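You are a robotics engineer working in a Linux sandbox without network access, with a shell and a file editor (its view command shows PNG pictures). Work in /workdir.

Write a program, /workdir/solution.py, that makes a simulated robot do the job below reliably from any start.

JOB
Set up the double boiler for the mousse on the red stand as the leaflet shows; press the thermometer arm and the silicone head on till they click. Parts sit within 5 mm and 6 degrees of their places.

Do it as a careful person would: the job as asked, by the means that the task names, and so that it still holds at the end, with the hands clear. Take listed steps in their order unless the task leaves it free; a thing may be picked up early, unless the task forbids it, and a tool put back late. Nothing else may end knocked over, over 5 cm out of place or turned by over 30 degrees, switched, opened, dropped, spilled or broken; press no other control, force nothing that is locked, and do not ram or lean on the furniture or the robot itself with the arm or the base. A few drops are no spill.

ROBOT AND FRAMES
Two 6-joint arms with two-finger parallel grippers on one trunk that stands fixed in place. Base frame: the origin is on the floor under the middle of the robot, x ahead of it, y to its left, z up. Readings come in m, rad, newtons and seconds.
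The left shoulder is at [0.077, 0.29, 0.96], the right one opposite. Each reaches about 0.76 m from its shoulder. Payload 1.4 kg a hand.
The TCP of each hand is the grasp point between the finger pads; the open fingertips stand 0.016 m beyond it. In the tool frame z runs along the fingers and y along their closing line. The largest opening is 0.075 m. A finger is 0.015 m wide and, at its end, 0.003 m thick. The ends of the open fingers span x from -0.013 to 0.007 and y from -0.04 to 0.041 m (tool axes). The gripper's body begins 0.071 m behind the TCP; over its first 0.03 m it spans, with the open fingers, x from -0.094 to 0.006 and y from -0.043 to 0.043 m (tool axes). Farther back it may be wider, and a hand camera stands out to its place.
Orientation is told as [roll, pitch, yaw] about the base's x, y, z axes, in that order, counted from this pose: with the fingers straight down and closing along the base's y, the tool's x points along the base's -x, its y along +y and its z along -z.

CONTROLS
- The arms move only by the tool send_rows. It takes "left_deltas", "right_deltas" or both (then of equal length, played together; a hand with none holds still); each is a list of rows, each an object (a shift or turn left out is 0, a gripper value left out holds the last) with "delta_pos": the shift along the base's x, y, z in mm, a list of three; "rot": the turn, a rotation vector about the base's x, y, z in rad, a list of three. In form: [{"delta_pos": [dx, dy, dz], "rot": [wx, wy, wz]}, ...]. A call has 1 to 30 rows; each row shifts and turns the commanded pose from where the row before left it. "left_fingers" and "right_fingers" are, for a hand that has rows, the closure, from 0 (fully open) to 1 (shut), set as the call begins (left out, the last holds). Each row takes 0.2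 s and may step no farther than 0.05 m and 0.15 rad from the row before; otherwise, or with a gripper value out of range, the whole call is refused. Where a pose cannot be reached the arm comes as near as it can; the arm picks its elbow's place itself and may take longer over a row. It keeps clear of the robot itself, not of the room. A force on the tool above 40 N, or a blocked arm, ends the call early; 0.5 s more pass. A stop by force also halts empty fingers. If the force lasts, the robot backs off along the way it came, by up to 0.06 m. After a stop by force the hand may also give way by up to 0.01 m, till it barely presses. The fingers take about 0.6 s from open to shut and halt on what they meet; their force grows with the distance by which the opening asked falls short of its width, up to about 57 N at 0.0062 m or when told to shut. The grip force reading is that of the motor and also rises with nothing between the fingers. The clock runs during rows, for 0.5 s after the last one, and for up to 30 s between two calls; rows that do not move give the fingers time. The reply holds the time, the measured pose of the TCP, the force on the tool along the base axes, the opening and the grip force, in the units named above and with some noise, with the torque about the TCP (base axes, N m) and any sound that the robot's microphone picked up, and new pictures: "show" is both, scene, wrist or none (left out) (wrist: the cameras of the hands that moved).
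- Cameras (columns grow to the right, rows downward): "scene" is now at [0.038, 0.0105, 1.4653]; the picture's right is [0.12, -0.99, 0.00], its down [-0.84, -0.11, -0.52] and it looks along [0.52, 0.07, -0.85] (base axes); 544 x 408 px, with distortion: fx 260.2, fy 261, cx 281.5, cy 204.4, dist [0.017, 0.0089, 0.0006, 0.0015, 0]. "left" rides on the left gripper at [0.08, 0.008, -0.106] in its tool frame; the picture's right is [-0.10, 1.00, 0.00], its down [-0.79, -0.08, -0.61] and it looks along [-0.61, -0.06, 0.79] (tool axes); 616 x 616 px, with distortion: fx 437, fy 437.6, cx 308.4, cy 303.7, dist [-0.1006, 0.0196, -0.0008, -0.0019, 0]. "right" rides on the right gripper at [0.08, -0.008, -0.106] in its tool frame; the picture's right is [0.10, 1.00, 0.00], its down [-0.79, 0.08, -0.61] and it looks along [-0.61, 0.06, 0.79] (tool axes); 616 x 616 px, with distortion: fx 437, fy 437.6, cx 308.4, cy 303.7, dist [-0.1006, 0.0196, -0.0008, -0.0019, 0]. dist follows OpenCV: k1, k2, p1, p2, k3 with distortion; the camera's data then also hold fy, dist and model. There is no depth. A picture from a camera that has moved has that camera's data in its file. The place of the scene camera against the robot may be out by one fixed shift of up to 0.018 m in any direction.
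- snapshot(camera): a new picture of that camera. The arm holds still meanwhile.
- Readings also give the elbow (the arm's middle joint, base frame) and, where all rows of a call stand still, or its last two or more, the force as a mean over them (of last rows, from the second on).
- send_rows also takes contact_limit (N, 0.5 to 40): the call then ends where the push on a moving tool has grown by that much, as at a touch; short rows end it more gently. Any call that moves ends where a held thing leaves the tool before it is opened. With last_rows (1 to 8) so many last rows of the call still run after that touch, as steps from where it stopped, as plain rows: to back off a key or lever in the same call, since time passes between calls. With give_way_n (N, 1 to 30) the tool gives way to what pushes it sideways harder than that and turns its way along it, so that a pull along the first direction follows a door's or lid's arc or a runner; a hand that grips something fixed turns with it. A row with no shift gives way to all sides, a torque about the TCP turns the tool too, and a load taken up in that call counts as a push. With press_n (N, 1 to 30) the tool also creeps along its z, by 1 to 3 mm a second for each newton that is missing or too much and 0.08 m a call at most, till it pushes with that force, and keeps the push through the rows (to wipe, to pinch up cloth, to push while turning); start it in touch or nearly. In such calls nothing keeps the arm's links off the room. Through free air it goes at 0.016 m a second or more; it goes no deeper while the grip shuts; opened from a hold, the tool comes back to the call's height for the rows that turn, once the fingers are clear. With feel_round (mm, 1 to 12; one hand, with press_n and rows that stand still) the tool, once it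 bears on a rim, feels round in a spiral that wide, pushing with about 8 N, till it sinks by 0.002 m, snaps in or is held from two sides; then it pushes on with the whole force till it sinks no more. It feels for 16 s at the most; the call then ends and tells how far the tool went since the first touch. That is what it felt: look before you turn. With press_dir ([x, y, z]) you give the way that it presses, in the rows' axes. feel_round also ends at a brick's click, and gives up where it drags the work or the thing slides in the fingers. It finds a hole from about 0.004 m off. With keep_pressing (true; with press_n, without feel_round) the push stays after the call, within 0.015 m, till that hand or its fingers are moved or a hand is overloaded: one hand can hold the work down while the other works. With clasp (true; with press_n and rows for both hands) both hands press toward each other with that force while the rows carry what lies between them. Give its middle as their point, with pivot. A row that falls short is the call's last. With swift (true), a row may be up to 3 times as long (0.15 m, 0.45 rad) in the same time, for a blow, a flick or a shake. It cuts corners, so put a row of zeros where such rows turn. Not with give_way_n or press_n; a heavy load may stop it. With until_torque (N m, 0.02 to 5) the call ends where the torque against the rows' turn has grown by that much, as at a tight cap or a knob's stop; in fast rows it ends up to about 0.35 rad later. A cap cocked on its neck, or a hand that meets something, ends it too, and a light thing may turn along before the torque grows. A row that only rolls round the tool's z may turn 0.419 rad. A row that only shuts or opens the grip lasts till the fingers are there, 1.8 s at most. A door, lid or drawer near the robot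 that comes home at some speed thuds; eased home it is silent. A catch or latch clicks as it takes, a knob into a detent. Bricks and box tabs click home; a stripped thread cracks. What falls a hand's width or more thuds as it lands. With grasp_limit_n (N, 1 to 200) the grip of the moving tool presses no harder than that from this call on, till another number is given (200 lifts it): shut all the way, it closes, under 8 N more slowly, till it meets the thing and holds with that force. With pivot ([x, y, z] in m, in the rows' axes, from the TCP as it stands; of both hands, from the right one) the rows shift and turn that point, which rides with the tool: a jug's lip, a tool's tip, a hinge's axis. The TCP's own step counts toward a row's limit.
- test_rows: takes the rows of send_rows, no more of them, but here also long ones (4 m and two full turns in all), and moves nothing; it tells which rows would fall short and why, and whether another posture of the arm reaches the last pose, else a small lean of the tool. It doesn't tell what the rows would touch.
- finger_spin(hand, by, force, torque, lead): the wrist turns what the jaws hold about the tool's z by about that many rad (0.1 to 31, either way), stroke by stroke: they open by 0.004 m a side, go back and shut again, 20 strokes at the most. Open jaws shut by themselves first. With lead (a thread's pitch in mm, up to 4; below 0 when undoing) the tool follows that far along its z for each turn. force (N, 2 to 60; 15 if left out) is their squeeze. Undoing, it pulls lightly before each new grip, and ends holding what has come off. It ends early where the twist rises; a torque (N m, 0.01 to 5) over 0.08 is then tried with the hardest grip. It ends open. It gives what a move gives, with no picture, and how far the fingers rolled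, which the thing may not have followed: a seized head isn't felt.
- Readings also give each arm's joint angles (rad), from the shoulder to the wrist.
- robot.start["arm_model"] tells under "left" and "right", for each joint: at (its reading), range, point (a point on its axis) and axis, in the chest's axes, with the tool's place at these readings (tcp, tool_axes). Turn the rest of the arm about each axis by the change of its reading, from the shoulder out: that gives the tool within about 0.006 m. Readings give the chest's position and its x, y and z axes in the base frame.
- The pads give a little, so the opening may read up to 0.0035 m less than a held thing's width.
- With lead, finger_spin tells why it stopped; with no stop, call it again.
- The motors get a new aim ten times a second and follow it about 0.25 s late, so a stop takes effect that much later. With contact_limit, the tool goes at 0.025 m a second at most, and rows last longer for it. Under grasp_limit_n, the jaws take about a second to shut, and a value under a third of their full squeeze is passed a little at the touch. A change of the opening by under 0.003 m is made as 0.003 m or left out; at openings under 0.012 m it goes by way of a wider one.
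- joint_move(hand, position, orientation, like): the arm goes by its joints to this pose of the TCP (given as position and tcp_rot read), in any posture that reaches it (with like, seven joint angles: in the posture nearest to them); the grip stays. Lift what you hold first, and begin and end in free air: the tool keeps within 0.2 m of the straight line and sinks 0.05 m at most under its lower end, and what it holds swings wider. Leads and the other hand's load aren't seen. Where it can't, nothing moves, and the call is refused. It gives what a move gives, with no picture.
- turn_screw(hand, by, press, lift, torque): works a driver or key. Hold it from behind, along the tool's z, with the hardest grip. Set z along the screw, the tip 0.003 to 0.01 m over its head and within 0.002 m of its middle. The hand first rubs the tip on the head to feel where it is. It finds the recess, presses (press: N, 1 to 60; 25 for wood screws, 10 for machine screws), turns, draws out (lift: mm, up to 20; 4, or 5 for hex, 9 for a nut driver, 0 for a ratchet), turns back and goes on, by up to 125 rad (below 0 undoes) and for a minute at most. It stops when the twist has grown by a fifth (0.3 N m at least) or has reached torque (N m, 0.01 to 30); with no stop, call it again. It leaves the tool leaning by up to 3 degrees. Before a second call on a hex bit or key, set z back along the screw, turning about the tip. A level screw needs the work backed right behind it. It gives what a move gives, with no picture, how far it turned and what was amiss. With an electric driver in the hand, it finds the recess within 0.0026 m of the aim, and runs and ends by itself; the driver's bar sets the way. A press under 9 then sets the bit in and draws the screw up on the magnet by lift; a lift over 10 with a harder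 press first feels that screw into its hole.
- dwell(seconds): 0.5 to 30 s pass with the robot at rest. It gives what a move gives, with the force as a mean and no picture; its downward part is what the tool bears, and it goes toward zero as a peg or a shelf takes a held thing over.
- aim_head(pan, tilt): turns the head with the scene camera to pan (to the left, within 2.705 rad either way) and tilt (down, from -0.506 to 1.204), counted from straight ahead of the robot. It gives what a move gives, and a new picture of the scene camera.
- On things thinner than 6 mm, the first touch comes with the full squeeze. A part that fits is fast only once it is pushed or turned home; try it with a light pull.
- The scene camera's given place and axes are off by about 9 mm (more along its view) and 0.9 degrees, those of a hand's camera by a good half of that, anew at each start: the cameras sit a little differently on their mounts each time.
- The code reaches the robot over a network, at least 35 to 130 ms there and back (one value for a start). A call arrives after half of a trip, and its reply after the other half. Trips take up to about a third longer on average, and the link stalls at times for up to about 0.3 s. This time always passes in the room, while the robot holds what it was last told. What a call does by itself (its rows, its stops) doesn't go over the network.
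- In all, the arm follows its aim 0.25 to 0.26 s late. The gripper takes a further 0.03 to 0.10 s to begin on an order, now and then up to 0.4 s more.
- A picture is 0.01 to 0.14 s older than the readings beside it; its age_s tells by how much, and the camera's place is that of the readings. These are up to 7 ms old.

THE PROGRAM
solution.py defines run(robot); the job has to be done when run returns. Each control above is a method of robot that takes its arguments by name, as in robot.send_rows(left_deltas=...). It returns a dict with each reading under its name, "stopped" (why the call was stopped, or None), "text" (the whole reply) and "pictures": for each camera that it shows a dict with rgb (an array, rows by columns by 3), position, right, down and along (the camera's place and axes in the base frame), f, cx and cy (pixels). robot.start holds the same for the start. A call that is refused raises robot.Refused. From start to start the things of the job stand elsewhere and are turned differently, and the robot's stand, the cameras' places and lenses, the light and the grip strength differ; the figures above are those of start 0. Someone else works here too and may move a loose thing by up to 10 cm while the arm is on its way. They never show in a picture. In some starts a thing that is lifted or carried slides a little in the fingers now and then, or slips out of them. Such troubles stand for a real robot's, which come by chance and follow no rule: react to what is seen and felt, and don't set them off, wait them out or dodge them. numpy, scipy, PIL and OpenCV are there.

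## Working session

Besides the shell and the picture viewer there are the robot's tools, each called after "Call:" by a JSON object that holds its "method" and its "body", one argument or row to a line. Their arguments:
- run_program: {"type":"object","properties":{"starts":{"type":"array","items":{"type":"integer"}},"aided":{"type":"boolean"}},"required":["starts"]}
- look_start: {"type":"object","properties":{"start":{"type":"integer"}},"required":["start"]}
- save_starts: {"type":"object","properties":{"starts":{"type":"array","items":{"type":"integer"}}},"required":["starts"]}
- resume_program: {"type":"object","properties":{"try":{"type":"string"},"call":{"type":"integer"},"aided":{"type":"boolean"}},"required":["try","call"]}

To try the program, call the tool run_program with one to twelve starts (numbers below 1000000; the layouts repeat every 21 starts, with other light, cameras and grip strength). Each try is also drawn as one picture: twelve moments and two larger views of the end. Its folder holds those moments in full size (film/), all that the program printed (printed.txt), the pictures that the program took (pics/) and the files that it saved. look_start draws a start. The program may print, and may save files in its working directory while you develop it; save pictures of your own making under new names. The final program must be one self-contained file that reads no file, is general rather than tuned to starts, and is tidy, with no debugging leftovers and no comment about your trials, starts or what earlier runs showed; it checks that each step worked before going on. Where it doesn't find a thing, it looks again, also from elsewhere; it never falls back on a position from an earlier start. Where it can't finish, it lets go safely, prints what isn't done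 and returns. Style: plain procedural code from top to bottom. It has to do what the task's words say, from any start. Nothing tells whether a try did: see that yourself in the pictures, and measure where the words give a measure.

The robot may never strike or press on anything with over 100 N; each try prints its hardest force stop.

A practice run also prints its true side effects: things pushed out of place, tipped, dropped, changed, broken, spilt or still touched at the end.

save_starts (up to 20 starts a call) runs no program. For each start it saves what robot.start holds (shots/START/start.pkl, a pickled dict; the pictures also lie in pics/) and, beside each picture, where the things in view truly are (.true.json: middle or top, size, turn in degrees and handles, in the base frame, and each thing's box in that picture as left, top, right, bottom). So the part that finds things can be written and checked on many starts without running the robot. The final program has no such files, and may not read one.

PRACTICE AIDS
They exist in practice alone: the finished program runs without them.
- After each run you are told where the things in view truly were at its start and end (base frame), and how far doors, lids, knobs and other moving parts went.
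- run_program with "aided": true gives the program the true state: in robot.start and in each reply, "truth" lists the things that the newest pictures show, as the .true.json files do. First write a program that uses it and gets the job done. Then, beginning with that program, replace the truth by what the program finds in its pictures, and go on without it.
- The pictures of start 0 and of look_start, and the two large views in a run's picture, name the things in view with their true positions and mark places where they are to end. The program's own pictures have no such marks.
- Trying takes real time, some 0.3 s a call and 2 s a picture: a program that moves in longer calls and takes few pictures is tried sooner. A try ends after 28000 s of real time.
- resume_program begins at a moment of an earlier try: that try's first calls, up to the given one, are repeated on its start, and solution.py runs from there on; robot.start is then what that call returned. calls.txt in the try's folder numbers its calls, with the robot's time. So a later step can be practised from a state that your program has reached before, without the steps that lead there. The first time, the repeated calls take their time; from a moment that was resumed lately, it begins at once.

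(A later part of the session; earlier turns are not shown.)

```bash
cd /workdir; ls; wc -l src/*; cat dev/mk.sh; diff -r /tmp/src_c8 src | head -300
```

```text
dev
pics
runs
shots
solution.py
src
start0
    47 src/00_head.py
   122 src/10_geom.py
   249 src/20_shapes.py
   209 src/30_state.py
   271 src/40_vision.py
   378 src/50_plan.py
   157 src/60_motion.py
   390 src/70_find.py
   235 src/80_skills.py
   100 src/90_run.py
  2158 total
#!/bin/bash
# mk.sh final | mk.sh [extra dev files]
cd /workdir
if [ "$1" = final ]; then cat src/*.py > solution.py; else cat src/*.py "$@" dev/log.py > solution.py; fi
python3 -c "exec(open('solution.py').read())" && wc -l solution.py
diff -r /tmp/src_c8/20_shapes.py src/20_shapes.py
54c54
< def box(u, v, bottom, top, x=0, y=0, corner=0, wall=1e4, lean=0):
---
> def box(u, v, bottom, top, x=0, y=0, corner=0, wall=1e4, lean=0, padding=0):
57c57
<     return frame(middle, ry(lean)), np.array([u / 2, v / 2, (top - bottom) / 2, corner, wall, 0]) / 1000
---
>     return frame(middle, ry(lean)), np.array([u / 2, v / 2, (top - bottom) / 2, corner, wall, padding]) / 1000
87,88c87,88
<     press: the push that seats it; floor: the height at which a utensil usually lies; mouth and glass: radius and
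<     height of a vessel's opening.
---
>     press: the push that seats it; floor: the height at which a utensil usually lies; snug: how far it is turned in
>     its socket; mouth and glass: radius and height of a vessel's opening.
99c99
<                  match=0.55)
---
>                  match=0.55, snug=0.042)
185c185
<         grips=grips((0, 0, 5), Y, -UP, 3.5, 26, best=20) + grips((0, 0, 5), Y, UP, 6, 26, 1)
---
>         grips=grips((0, 0, 5), Y, -UP, 3.5, 26, 0, range(-55, 51, 5), 20) + grips((0, 0, 5), Y, UP, 6, 26, 1)
197c197
<          lathe([(19.4, 104), (19.4, 114)])],
---
>          lathe([(19.4, 104), (19.4, 114)]), above(lathe([(17.8, 113), (17.8, 114)]), 113.9, False)],
219c219,220
<         turns=2, rests=[90], stops=[90], floor=0.02, squeeze=28, lead=0.043, play=0.0007, press=4, colour=(0.3, 0.16, -0.27))
---
>         turns=2, rests=[90], stops=[90], floor=0.02, squeeze=28, lead=0.043, play=0.0007, press=4, snug=0.053,
>         colour=(0.3, 0.16, -0.27))
diff -r /tmp/src_c8/50_plan.py src/50_plan.py
82,83c82,84
<     solids += [box(550, 850, 0, 905, -100), drum(60, 0, 1600), drum(55, 0, 1010, 60, 300), drum(55, 0, 1010, 60, -300),
<                box(3000, 200, 0, 2000, 0, limit + 100), box(500, 200, 900, 1080, 0, limit + 50)]
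---
>     solids += [box(3000, 200, 0, 2000, 0, limit + 100), box(500, 200, 900, 1080, 0, limit + 50),
>                box(530, 860, 0, 858, -100, padding=16), drum(60, 0, 1600)]
>     solids += [drum(r, 0, top, 60, 300 * side) for r, top in [(55, 1010), (80, 900)] for side in SIDE.values()]
221c222
<     view.arms = {hand: SimpleNamespace(**{**vars(arm), "q": parked(hand)}) for hand, arm in w.arms.items()}
---
>     view.arms = {hand: SimpleNamespace(**{**vars(arm), "q": parked(hand, 1.06)}) for hand, arm in w.arms.items()}
227,228c228,229
< def parked(hand):
<     return joints_for(hand, frame([0.36, 0.31 * SIDE[hand], 1.06], ry(np.pi - 0.6)))
---
> def parked(hand, height=1.15):
>     return joints_for(hand, frame([0.36, 0.31 * SIDE[hand], height], ry(np.pi - 0.85)))
diff -r /tmp/src_c8/70_find.py src/70_find.py
97c97
<     grid = np.moveaxis(np.mgrid[:360, :660, :1][..., 0], 0, -1) * cell + [0.18, -0.64, level]
---
>     grid = np.moveaxis(np.mgrid[:360 if shape.grips else 540, :660, :1][..., 0], 0, -1) * cell + [0.18, -0.64, level]
99c99
<     free = unclaimed(w, pic, thing, points[1::3, 1::3].reshape(-1, 3)).reshape(120, 220).repeat(3, 0).repeat(3, 1)
---
>     free = unclaimed(w, pic, thing, points[1::3, 1::3].reshape(-1, 3)).reshape(-1, 220).repeat(3, 0).repeat(3, 1)
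diff -r /tmp/src_c8/80_skills.py src/80_skills.py
172c172
<     settle(w, hand, turned(T, rz(np.copysign(0.042, turn) - turn), apply(T, point)), point, 0.0012, 0.003, relent=0.25)
---
>     settle(w, hand, turned(T, rz(np.copysign(thing.kind.snug, turn) - turn), apply(T, point)), point, 0.0012, 0.003, relent=0.25)
```

```bash
cd /workdir; cat src/00_head.py src/10_geom.py src/20_shapes.py
```

```text
"""Sets up the double boiler on the red stand as the leaflet shows.

The outlines of the known parts are fitted to the pictures. One Kalman filter keeps the
places of all things together with the errors of the arms and cameras. Each part is picked
up, seen again in the fingers, brought over its place, put in and checked.
Frames are 4 x 4 matrices in metres; shapes are written in millimetres.
"""
from contextlib import suppress
from functools import lru_cache
from itertools import permutations
from types import SimpleNamespace

import cv2
import numpy as np
from scipy.sparse.csgraph import dijkstra
from scipy.spatial import ConvexHull
from scipy.spatial.transform import Rotation

X, Y, UP = np.eye(3)
TABLE = 0.74
SIDE = {"left": 1.0, "right": -1.0}
OTHER = {"left": "right", "right": "left"}

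# The arm: link lengths, joint ranges, stiffness (N m / rad) and the lead that overcomes friction (rad).
UPPER_ARM, WRIST = 0.264, 0.074
FOREARM = np.array([-0.06, 0, 0.245])
TOOL = np.array([0.044, 0, 0.1663])
LOWEST = np.array([-1.3, -0.7, 0.42, -1.48, 0.1, -2.0])
HIGHEST = np.array([1.5, 1.95, 2.7, 1.49, 3.04, 2.0])
LINK_MASS = np.array([1.47, 0.98, 0.47, 0.40, 0.75])
STIFFNESS = np.array([80.0, 80, 80, 10, 10, 10])
FRICTION = np.array([5, 20, 16, 16, 10, 11]) / 1000
STRETCH = np.array([0, 1, -2, 1, 0, 0]) / np.sqrt(6)
MOST_BIAS = np.array([12, 25, 30, 40, 35, 30]) / 1000
OPEN = 0.075
FINGERTIP = 0.012 * UP
HOLDER = np.array([0.1045, 0.0677, 0.013])

# Sections of a finger: z, front x, back x, inner y, outer y (mm, y from the pad).
FINGER = np.array([(-70, 5.5, -88, 5, 23), (-45, 5.4, -62.3, 3.55, 20.94), (-12.54, 5.23, -29.59, 0.83, 7.55),
                   (1.68, 5.16, -19, 0.46, 5.06), (14.52, 5.1, -5.65, 0.12, 2.81)])


class Setback(Exception):
    """A step did not work out."""


# ---------------------------------------------------------------- frames and kinematics

def rx(a):
    c, s = np.cos(a), np.sin(a)
    return np.array([[1, 0, 0], [0, c, -s], [0, s, c]])


def ry(a):
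    c, s = np.cos(a), np.sin(a)
    return np.array([[c, 0, s], [0, 1, 0], [-s, 0, c]])


def rz(a):
    c, s = np.cos(a), np.sin(a)
    return np.array([[c, -s, 0], [s, c, 0], [0, 0, 1]])


def frame(p=(0, 0, 0), R=None):
    T = np.eye(4)
    T[:3, 3] = p
    if R is not None:
        T[:3, :3] = R
    return T


def inverse(T):
    return frame(-T[:3, :3].T @ T[:3, 3], T[:3, :3].T)


def apply(T, points):
    return np.asarray(points) @ T[:3, :3].T + T[:3, 3]


def shifted(T, by):
    return frame(T[:3, 3] + by, T[:3, :3])


def twist(d):
    """The frame of a small shift d[:3] and turn d[3:]."""
    return frame(d[:3], cv2.Rodrigues(np.array(d[3:], float))[0])


def untwist(T):
    return np.r_[T[:3, 3], Rotation.from_matrix(T[:3, :3]).as_rotvec()]


def adjoint(T):
    """Takes a small motion told in the frame T into the frame that T is told in."""
    A = np.zeros((6, 6))
    A[:3, :3] = A[3:, 3:] = T[:3, :3]
    A[:3, 3:] = np.cross(T[:3, 3], T[:3, :3].T).T
    return A


def unit(v):
    return v / (np.linalg.norm(v, axis=-1, keepdims=True) + 1e-12)


def turn_onto(a, b):
    """The least turn that takes the direction a to the direction b."""
    axis = np.cross(a, b)
    return cv2.Rodrigues(unit(axis) * np.arctan2(np.linalg.norm(axis), a @ b))[0]


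def tilt_of(T):
    return np.degrees(np.arccos(np.clip(T[2, 2], -1, 1)))


def turned(T, R, about):
    return frame(about + R @ (T[:3, 3] - about), R @ T[:3, :3])


def joint_frames(hand, q):
    """Points and axes of the six joints, and the frame of the tool."""
    s = SIDE[hand]
    base = np.array([0.06, 0.3 * s, 0.96])
    R = rz(-s * q[0])
    across = R[:, 1]
    shoulder = base + 0.02 * R[:, 0]
    R = R @ ry(q[1])
    elbow = shoulder + UPPER_ARM * R[:, 2]
    R = R @ ry(q[2])
    wrist = elbow + R @ FOREARM
    R = R @ ry(q[3])
    centre = wrist + WRIST * R[:, 2]
    swing = -s * R[:, 0]
    R = R @ rx(-s * (q[4] - np.pi / 2)) @ rz(-s * q[5])
    points = np.array([base, shoulder, elbow, wrist, centre, centre])
    axes = np.array([-s * UP, across, across, across, swing, -s * R[:, 2]])
    return points, axes, frame(centre + R @ TOOL, R)


def forward(hand, q):
    return joint_frames(hand, q)[2]


def jacobian(hand, q, point=None):
    """Shift of a point on the tool, and the tool's turn, for each joint (base axes)."""
    points, axes, T = joint_frames(hand, q)
    point = T[:3, 3] if point is None else point
    return np.vstack([np.cross(axes, point - points).T, axes.T])


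def joints_for(hand, T):
    """Joint angles for one or many tool frames; beyond reach the elbow angle falls below its range."""
    s = SIDE[hand]
    R = T[..., :3, :3]
    x, y, z = np.moveaxis(T[..., :3, 3] - R @ TOOL - [0.06, 0.3 * s, 0.96], -1, 0)
    pan = np.arctan2(y, x)
    cos, sin = np.cos(pan)[..., None], np.sin(pan)[..., None]
    ahead, across = cos * R[..., 0, :] + sin * R[..., 1, :], cos * R[..., 1, :] - sin * R[..., 0, :]
    pitch = np.arctan2(ahead[..., 2], R[..., 2, 2]) % (2 * np.pi)
    swing = -np.arcsin(np.clip(across[..., 2], -1, 1))
    roll = np.arctan2(across[..., 0], across[..., 1])
    out, up = np.hypot(x, y) - 0.02 - WRIST * np.sin(pitch), z - WRIST * np.cos(pitch)
    fore, crook = np.linalg.norm(FOREARM), np.arctan2(-FOREARM[0], FOREARM[2])
    k = (out * out + up * up - UPPER_ARM ** 2 - fore ** 2) / (2 * UPPER_ARM * fore)
    bend = np.arccos(np.clip(k, -1, 1)) - np.maximum(k - 1, 0)
    lift = np.arctan2(out, up) - np.arctan2(fore * np.sin(bend), UPPER_ARM + fore * np.cos(bend))
    return np.stack([-s * pan, lift, bend + crook, pitch - lift - bend - crook, np.pi / 2 - s * swing, -s * roll], -1)


# ---------------------------------------------------------------- shapes of the things

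def loft(rings, hides=True, spacing=2.0, crease=0.6):
    """A surface through rings of points: samples of its edges, and its hull for telling what it hides.

    A sample holds its place, its direction, the normals of its two faces, whether it is sharp, and its length.
    """
    rings = np.array(rings, float) / 1000
    V = np.concatenate([0 * rings[:1] + rings[0].mean(0), rings, 0 * rings[:1] + rings[-1].mean(0)])
    W = np.roll(V, -1, 1)
    N = unit(np.cross(W[1:] - V[:-1], V[1:] - W[:-1]) * 1e6)
    a, b, n1, n2 = [np.vstack([around.reshape(-1, 3), along.reshape(-1, 3)]) for around, along in
                    [(V[1:-1], V[1:-2]), (W[1:-1], V[2:-1]), (N[:-1], N[1:-1]), (N[1:], np.roll(N, 1, 1)[1:-1])]]
    length = np.linalg.norm(b - a, axis=1)
    n = np.maximum(1, (1000 * length / spacing + 0.377).astype(int))
    i = np.repeat(np.arange(len(n)), n)
    share = (np.arange(len(i)) - (np.cumsum(n) - n)[i] + 0.5) / n[i]
    sharp = (n1 * n2).sum(1) < np.cos(crease)
    edges = np.c_[a[i] + (b - a)[i] * share[:, None], np.c_[unit(b - a), n1, n2, sharp, length / n][i]]
    corners = rings[:, ::max(1, rings.shape[1] // 24)].reshape(-1, 3)
    return edges, [np.unique(ConvexHull(corners).equations.round(5), axis=0)] if hides else []


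def lathe(profile, x=0, y=0, n=48, **options):
    a = np.arange(n) * 2 * np.pi / n
    return loft([np.c_[x + r * np.cos(a), y + r * np.sin(a), z + 0 * a] for r, z in profile], **options)


def block(profile, x=0, y=0, **options):
    corners = [(1, 1), (-1, 1), (-1, -1), (1, -1)]
    return loft([[(x + a * u / 2, y + b * v / 2, z) for a, b in corners] for u, v, z in profile], **options)


def plate(u, v, height, radii):
    corners = [(1, 1), (-1, 1), (-1, -1), (1, -1)]
    return loft([[(a * (u / 2 - r) + (r - inset) * np.cos(t), b * (v / 2 - r) + (r - inset) * np.sin(t), z)
                  for i, ((a, b), r) in enumerate(zip(corners, radii)) for t in np.linspace(i, i + 1, 8) * np.pi / 2]
                 for inset, z in [(1, 0), (0, 1), (0, height - 1), (1, height)]], spacing=4, crease=1)


def pot_handle(side):
    half = [(22, 61)] + [(11 + 11 * np.cos(a), 77 + 11 * np.sin(a)) for a in np.linspace(0, np.pi / 2, 5)]
    path = side * np.array(half + [(-x, y) for x, y in half[::-1]])
    a = np.arange(12) * np.pi / 6
    return loft([np.c_[x - 2.6 * dy * np.cos(a), y + 2.6 * dx * np.cos(a), 56 + 2.6 * np.sin(a)]
                 for (x, y), (dx, dy) in zip(path, unit(np.gradient(path, axis=0)))], hides=False, crease=3)


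def above(piece, z, hides=True):
    """Only those edges of a piece that lie above z."""
    return piece[0][piece[0][:, 2] > z / 1000], piece[1] if hides else []


def box(u, v, bottom, top, x=0, y=0, corner=0, wall=1e4, lean=0, padding=0):
    """A solid to keep clear of: its frame, then its half sizes, corner radius, wall and padding."""
    middle = np.array([x, y, (bottom + top) / 2]) / 1000
    return frame(middle, ry(lean)), np.array([u / 2, v / 2, (top - bottom) / 2, corner, wall, padding]) / 1000


def drum(r, bottom, top, x=0, y=0, wall=1e4):
    return box(2 * r, 2 * r, bottom, top, x, y, r, wall)


def grips(centre, closing, down, past, width, cost=0.0, pitches=range(-40, 51, 5), best=15, final=True):
    """Ways to pinch a thing from above, for both senses of the closing line and many leans of the tool.

    The fingertips end `past` mm below the centre. Only a final grip serves to put the thing in its place.
    """
    found = []
    centre, down = np.array(centre) / 1000, np.array(down, float)
    for y in (closing, -closing):
        for pitch in pitches:
            R = np.c_[np.cross(y, down), y, down] @ ry(-np.radians(pitch))
            pad = np.array([-0.3 * past, 0, 16 - past]) / 1000
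            tips = (np.array([[0.005, 0, 0.016], [-0.005, 0, 0.016]]) - pad) @ R.T @ down
            tool = frame(centre - R @ pad + (past / 1000 - tips.max()) * down, R)
            found.append(SimpleNamespace(tool=tool, centre=centre, down=down, width=width / 1000,
                                         cost=cost + ((pitch - best) / 50) ** 2, final=final, swing=0.0))
    return found


def kind(pieces, solids=(), flat=False, **facts):
    """What is known of a sort of thing.

    turns: how often it looks alike in a full turn; rests: the turns about its y in which it can lie; stops: those in
    which it may be let go on the way; lead: how deep it goes into its place; play: how far off it may be on entering;
    press: the push that seats it; floor: the height at which a utensil usually lies; snug: how far it is turned in
    its socket; mouth and glass: radius and height of a vessel's opening.
    """
    edges = np.vstack([piece[0] for piece in pieces])
    size = np.ptp(edges[:, :3], axis=0)
    points = edges[:1, :3]
    apart = np.full(len(edges), np.inf)
    for _ in range(70):
        apart = np.minimum(apart, np.linalg.norm(edges[:, :3] - points[-1], axis=1))
        points = np.vstack([points, edges[apart.argmax(), :3]])
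    usual = dict(turns=1, yaws=np.pi, rests=[0], stops=[0], floor=0.0, colour=(0, 0, 0), grips=[], clicks=False,
                 mass=0.02, squeeze=200, lead=0.0, play=0.001, press=2, vessel=False, glass=None, mouth=None,
                 match=0.55, snug=0.042)
    hulls = sum([piece[1] for piece in pieces], [])
    core = points[np.random.default_rng(0).integers(len(points), size=(3, 1500))].mean(0)
    core = core[np.any([(core @ faces[:, :3].T + faces[:, 3] < 0).all(1) for faces in hulls], 0)][:70]
    screens = hulls[:1] if "mouth" in facts else hulls[int(flat):]
    return SimpleNamespace(edges=edges, hulls=hulls, screens=screens, solids=solids, points=points, core=core, flat=flat,
                           middle=edges[:, :3].min(0) + size / 2, radius=np.linalg.norm(size) / 2, **{**usual, **facts})


def flat_grips(thickness, stations):
    """Grips on the narrow sides of a flat utensil, at stations of (z, width, cost)."""
    return sum([grips((0, 0, z), Y, X, thickness / 2 - 1, width, cost) for z, width, cost in stations], [])


def leaflet_kind():
    """The leaning leaflet. Its outline is faint against a wall, so the red stands that are printed on it count too."""
    face = frame([-97, 0, 2], ry(np.radians(30)))
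    corners = np.array([(0, 117.9, 190.7), (0, 17.3, 187), (0, -79.4, 186.6), (0, 129.6, 97), (0, -78.2, 98.7),
                        (0, -179.9, 98.6), (0, 25.2, 9.6), (0, -84.5, 12)])
    strokes = [(corner, way) for corner in corners for way in [(0, 58, 12), (0, -11, 18.5)]]
    strokes += [((0, -197, 68.3), (0, 85, 0)), ((0, -197, 23.2), (0, 85, 0)), ((0, -197, 23.2), (0, 0, 45))]
    printed = [np.r_[apply(face, start + along * unit(way)) / 1000, face[:3, :3] @ unit(way), np.tile(-face[:3, 0], 2), 1, 0.012]
               for start, way in np.array(strokes) for along in np.arange(6, np.linalg.norm(way) - 2, 3)]
    sheet = loft([apply(face, [(4, 210, z), (0, 210, z), (0, -210, z), (4, -210, z)]) for z in (0, 302)], spacing=6)
    shape = kind([sheet, (np.array(printed), []), above(block([(180, 420, 0), (180, 420, 3)], 6, spacing=6), 2.9)],
                 [box(14, 430, -22, 290, -20, lean=np.radians(30)), box(193, 420, 0, 3)],
                 colour=(-0.15, 0.45, -0.22), yaws=0.6)
    spots = np.vstack([corners + [0, 3, 13], corners + [0, 29, 14], [(0, -162, z) for z in (32, 41, 50, 59)]])
    shape.core = apply(face, spots) / 1000
    return shape


def skew_grips():
    """Grips askew on the round end of the thermometer arm. Fingers that shut over its bar swing it round."""
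    found = []
    for skew in (-0.45, -0.17, 0.17, 0.45):
        for grip in grips((0, 75.3, 7), rz(skew) @ X, -UP, 5, 20.6, 5):
            grip.final = abs(skew) < 0.2 or grip.tool[1, 2] < -0.3
            grip.swing = abs(skew) / 3
            found.append(grip)
    return found


def catalogue():
    stand = kind(
        [plate(170, 340, 6, [42, 42, 20.7, 20.7]),
         above(lathe([(72.2, 6), (72.2, 13.9), (68, 13.9), (66.3, 11), (66.3, 6)], 0, 82.5, n=96), 6.1, False),
         above(lathe([(32.7, 6), (32.7, 13.9), (28.7, 13.9), (27.3, 11), (27.3, 6)], -40.8, -97.4), 6.1, False),
         above(lathe([(7, 6), (7, 149)], 0, -27.75, n=24), 6.1),
         block([(8, 8, 149), (8, 8, 160.3), (4.2, 4.2, 163)], 0, -27.75),
         above(block([(14.6, 34.7, 6), (14.6, 34.7, 49), (9.8, 29.9, 49), (6.6, 26.7, 46)], 52, -67.5), 6.1),
         above(block([(17.5, 28.7, 6), (17.5, 28.7, 49), (12.7, 23.9, 49), (9.5, 20.7, 46)], 52, -132.5), 6.1)],
        [box(170, 340, -10, 6, corner=20), drum(72.2, 0, 14, 0, 82.5, 6), drum(32.7, 0, 14, -40.8, -97.4, 5.4),
         drum(7, 0, 163, 0, -27.75), box(14.6, 34.7, 0, 49, 52, -67.5), box(17.5, 28.7, 0, 49, 52, -132.5)],
        flat=True, colour=(-0.45, 0.7, -0.33))
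    platter = kind([plate(60, 180, 8, [12.5] * 4)], [box(60, 180, -10, 8, corner=12)],
                   flat=True, turns=2, colour=(0.45, 0.03, -0.05))
    rest = kind(
        [block([(280, 200, 0), (280, 200, 8)], spacing=4), lathe([(15.7, 8), (15.7, 107)], 104.5, 67.7, n=32)],
        [box(280, 200, -10, 8), drum(16, 0, 107, 104.5, 67.7, 10), box(8, 110, 0, 20, 51, -41.5),
         box(8, 110, 0, 20, -70, -41.5), box(8, 66, 0, 20, -62, 62), box(8, 66, 0, 20, -102, 62)],
        flat=True, colour=(-0.5, 0.2, -0.21))
    sag = ry(np.radians(11))
    pot = kind(
        [lathe([(57, 0), (62.3, 2.3), (64.6, 7.5), (64.6, 69)], n=72, crease=3),
         lathe([(65.3 + 3.5 * np.cos(a), 69.6 + 2.4 * np.sin(a)) for a in np.radians(range(-90, 200, 30))], n=72, crease=3),
         above(lathe([(60.3, 0), (60.3, 5.9)], n=72), 1, False), pot_handle(1), pot_handle(-1)],
        [drum(65, 0, 71, wall=3), drum(68.5, 68, 71, wall=6), drum(62, 0, 3),
         box(50, 26, 53, 59, 0, 78), box(50, 26, 53, 59, 0, -78)],
        grips=sum([grips(rz(a) @ [63.5, 0, 62], rz(a) @ sag @ X, rz(a) @ sag @ -UP, 14, 7, 0, range(0, 51, 10), 20)
                   for a in np.radians(range(-50, 51, 10))], []),
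        turns=2, mass=0.3, lead=0.008, play=0.0015, press=3, vessel=True, mouth=(0.0635, 0.071), match=0.5,
        colour=(-0.1, 0.03, -0.03))
    bowl = kind(
        [lathe([(36, 0), (57.6, 12.5), (58.5, 36.6)], n=72, crease=3),
         lathe([(58.5, 36.6), (71.3, 41.3), (72.2, 62.4)], n=72, crease=3),
         lathe([(76.3, 62.4), (76.3, 66), (71.6, 66), (71.6, 62.4)], n=72)],
        [drum(45, 0, 4), drum(59, 4, 40, wall=5), drum(72, 37, 43, wall=17), drum(74, 40, 66, wall=4)],
        grips=grips((73.5, 0, 58), ry(0.05) @ X, ry(0.05) @ -UP, 11, 5, pitches=range(0, 66, 5), best=20),
        turns=24, mass=0.25, lead=0.038, play=0.0015, press=3, vessel=True, glass=(0.0716, 0.066))
    cup = kind(
        [lathe([(23, 0), (25.1, 0.9), (26, 3), (26, 42), (22.8, 42), (22.8, 30)], crease=1)], [drum(26, 0, 42)],
        grips=grips((0, 0, 29), Y, -UP, 13, 52, pitches=range(-20, 51, 5), best=20),
        turns=24, mass=0.08, squeeze=20, lead=0.008, vessel=True, colour=(-0.1, 0.24, -0.45))
    chunk = kind(
        [block([(26, 26, 0), (26, 26, 5), (20.8, 20.8, 15.2)], spacing=1.5)], [box(26, 26, 0, 6), box(23, 23, 0, 15)],
        grips=grips((0, 0, 5), Y, -UP, 3.5, 26, 0, range(-55, 51, 5), 20) + grips((0, 0, 5), Y, UP, 6, 26, 1)
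        + grips((0, 0, 5), Y, X, 6, 26, 1),
        turns=4, rests=[0, 104, 180], stops=[0, 40, 115], mass=0.01, squeeze=15, colour=(-0.75, 0.16, -0.12))
    arm = kind(
        [block([(17.7, 75.8, 0), (17.7, 75.8, 14)], 0, 29), lathe([(10.3, 0), (10.3, 14), (6, 14), (2.5, 10)], 0, 75.3, n=32),
         above(block([(8, 8, 10), (8, 8, 14)]), 13.9, False)],
        [box(17.7, 76, 0, 14, 0, 29), drum(10.3, 0, 14, 0, 75.3)],
        grips=sum([grips((0, y, 7), X, -UP, 5, 17.7, y / 10) for y in (1, 15, 35, 55)]
                  + [grips((0, y, 7), UP, down, 7, 14, y / 7) for y in (22, 35) for down in (X, -X)], skew_grips()),
        rests=[0, 90, -90], clicks=True, lead=0.014, play=0.0007, press=3, colour=(-0.8, 0.02, -0.01))
    thermometer = kind(
        [lathe([(0.5, 0), (1.55, 2), (1.55, 94)], n=16, crease=1), lathe([(4.7, 94), (4.7, 104)], n=24),
         lathe([(19.4, 104), (19.4, 114)]), above(lathe([(17.8, 113), (17.8, 114)]), 113.9, False)],
        [drum(2, 0, 104), drum(19.4, 104, 114)],
        grips=sum([grips((0, 0, 109), Y, ry(a) @ -UP, 8, 38.8, pitches=[15]) for a in np.radians(range(0, 181, 6))], [])
        + sum([grips((0, 0, z), Y, ry(a) @ -UP, 3 + z / 12, 3, 5.5 - z / 50, pitches=[15], final=False)
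               for z in (25, 45, 65, 85) for a in np.radians(range(60, 181, 10))], []),
        turns=36, rests=[80, 155, 180], stops=[80, 105], squeeze=30, lead=0.094, press=1)
    handle = kind(
        [block([(5.7, 14, 0), (9, 19.8, 6), (9, 19.8, 148.5)]),
         block([(4, 12.1, 148.5), (4, 12.1, 172), (2.5, 8, 177)])],
        [box(9, 20, 0, 148.5), box(4, 12.7, 148, 177)],
        grips=flat_grips(9, [(138, 20, 0), (120, 20, 0.3), (100, 20, 1), (70, 20, 1), (45, 20, 1.5)]),
        turns=2, rests=[90], stops=[90], floor=0.02, lead=0.043, play=0.0007, press=4, colour=(0.58, 0.02, -0.01))
    head = kind(
        [block([(11, 39.7, 0), (11, 50, 5.1), (11, 50, 45.5), (5.1, 50, 67.8), (3.6, 39.8, 76)])], [box(11, 50, 0, 76)],
        grips=flat_grips(11, [(16, 50, 0.2), (26, 50, 0), (34, 50, 0), (42, 50, 0.2)]),
        turns=2, rests=[90], stops=[90], floor=0.02, clicks=True, lead=0.028, play=0.0007, press=3,
        colour=(0.05, -0.02, 0.095))
    beech = kind(
        [block([(5.6, 17.5, 0), (6, 26, 6), (6, 26, 130)]),
         block([(6, 26, 130), (5.5, 44.5, 174), (5.5, 48.4, 222), (5.5, 37.5, 230)])],
        [box(6, 26, 0, 135), box(6, 38, 135, 160), box(6, 47, 160, 230)],
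        grips=flat_grips(6, [(198, 46.5, 0), (184, 45.3, 0), (118, 26, 0), (90, 26, 0.5), (60, 26, 1.5)]),
        turns=2, rests=[90], stops=[90], floor=0.02, squeeze=28, lead=0.043, play=0.0007, press=4, snug=0.053,
        colour=(0.3, 0.16, -0.27))
    return {"stand": stand, "leaflet": leaflet_kind(), "rest": rest, "platter": platter, "pot": pot, "bowl": bowl, "cup": cup,
            "beech spatula": beech, "spatula handle": handle, "silicone head": head, "thermometer arm": arm,
            "chunk 1": chunk, "chunk 2": chunk, "chunk 3": chunk, "thermometer": thermometer}


def leaflet_steps():
    """The parts in the leaflet's order, each with the thing that it goes on and its frame on that thing."""
    steps = [("pot", "stand", (0, 82.5, 8), 0), ("bowl", "pot", (0, 0, 34), 0)]
    steps += [(f"chunk {i + 1}", "stand", rz(a) @ [0, 23, 0] + [0, 82.5, 47], a)
              for i, a in enumerate(np.radians([-120, 120, 0]))]
    steps += [("cup", "stand", (-40.8, -97.4, 7.5), 0), ("thermometer arm", "stand", (0, -27.75, 149), 0),
              ("thermometer", "thermometer arm", (0, 75.3, -80), 0), ("spatula handle", "stand", (52, -132.5, 7.5), 0),
              ("silicone head", "spatula handle", (0, 0, 149), 0), ("beech spatula", "stand", (52, -67.5, 7.5), 0)]
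    return {name: (base, frame(np.array(p) / 1000, rz(a))) for name, base, p, a in steps}


@lru_cache(maxsize=None)
def finger_shape(width):
    pieces = []
    for side in (1, -1):
        rings = [[(x, side * (500 * width + y), z) for x, y in
                  [(front, outer), (back, min(outer, inner + 3)), (back, inner), (front, inner)][::side]]
                 for z, front, back, inner, outer in FINGER]
        edges, hulls = above(loft(rings, spacing=1, crease=3), -40)
        edges[edges[:, 2] > 0.01, 13] *= 3
        pieces.append((edges, hulls))
    return kind(pieces)
```

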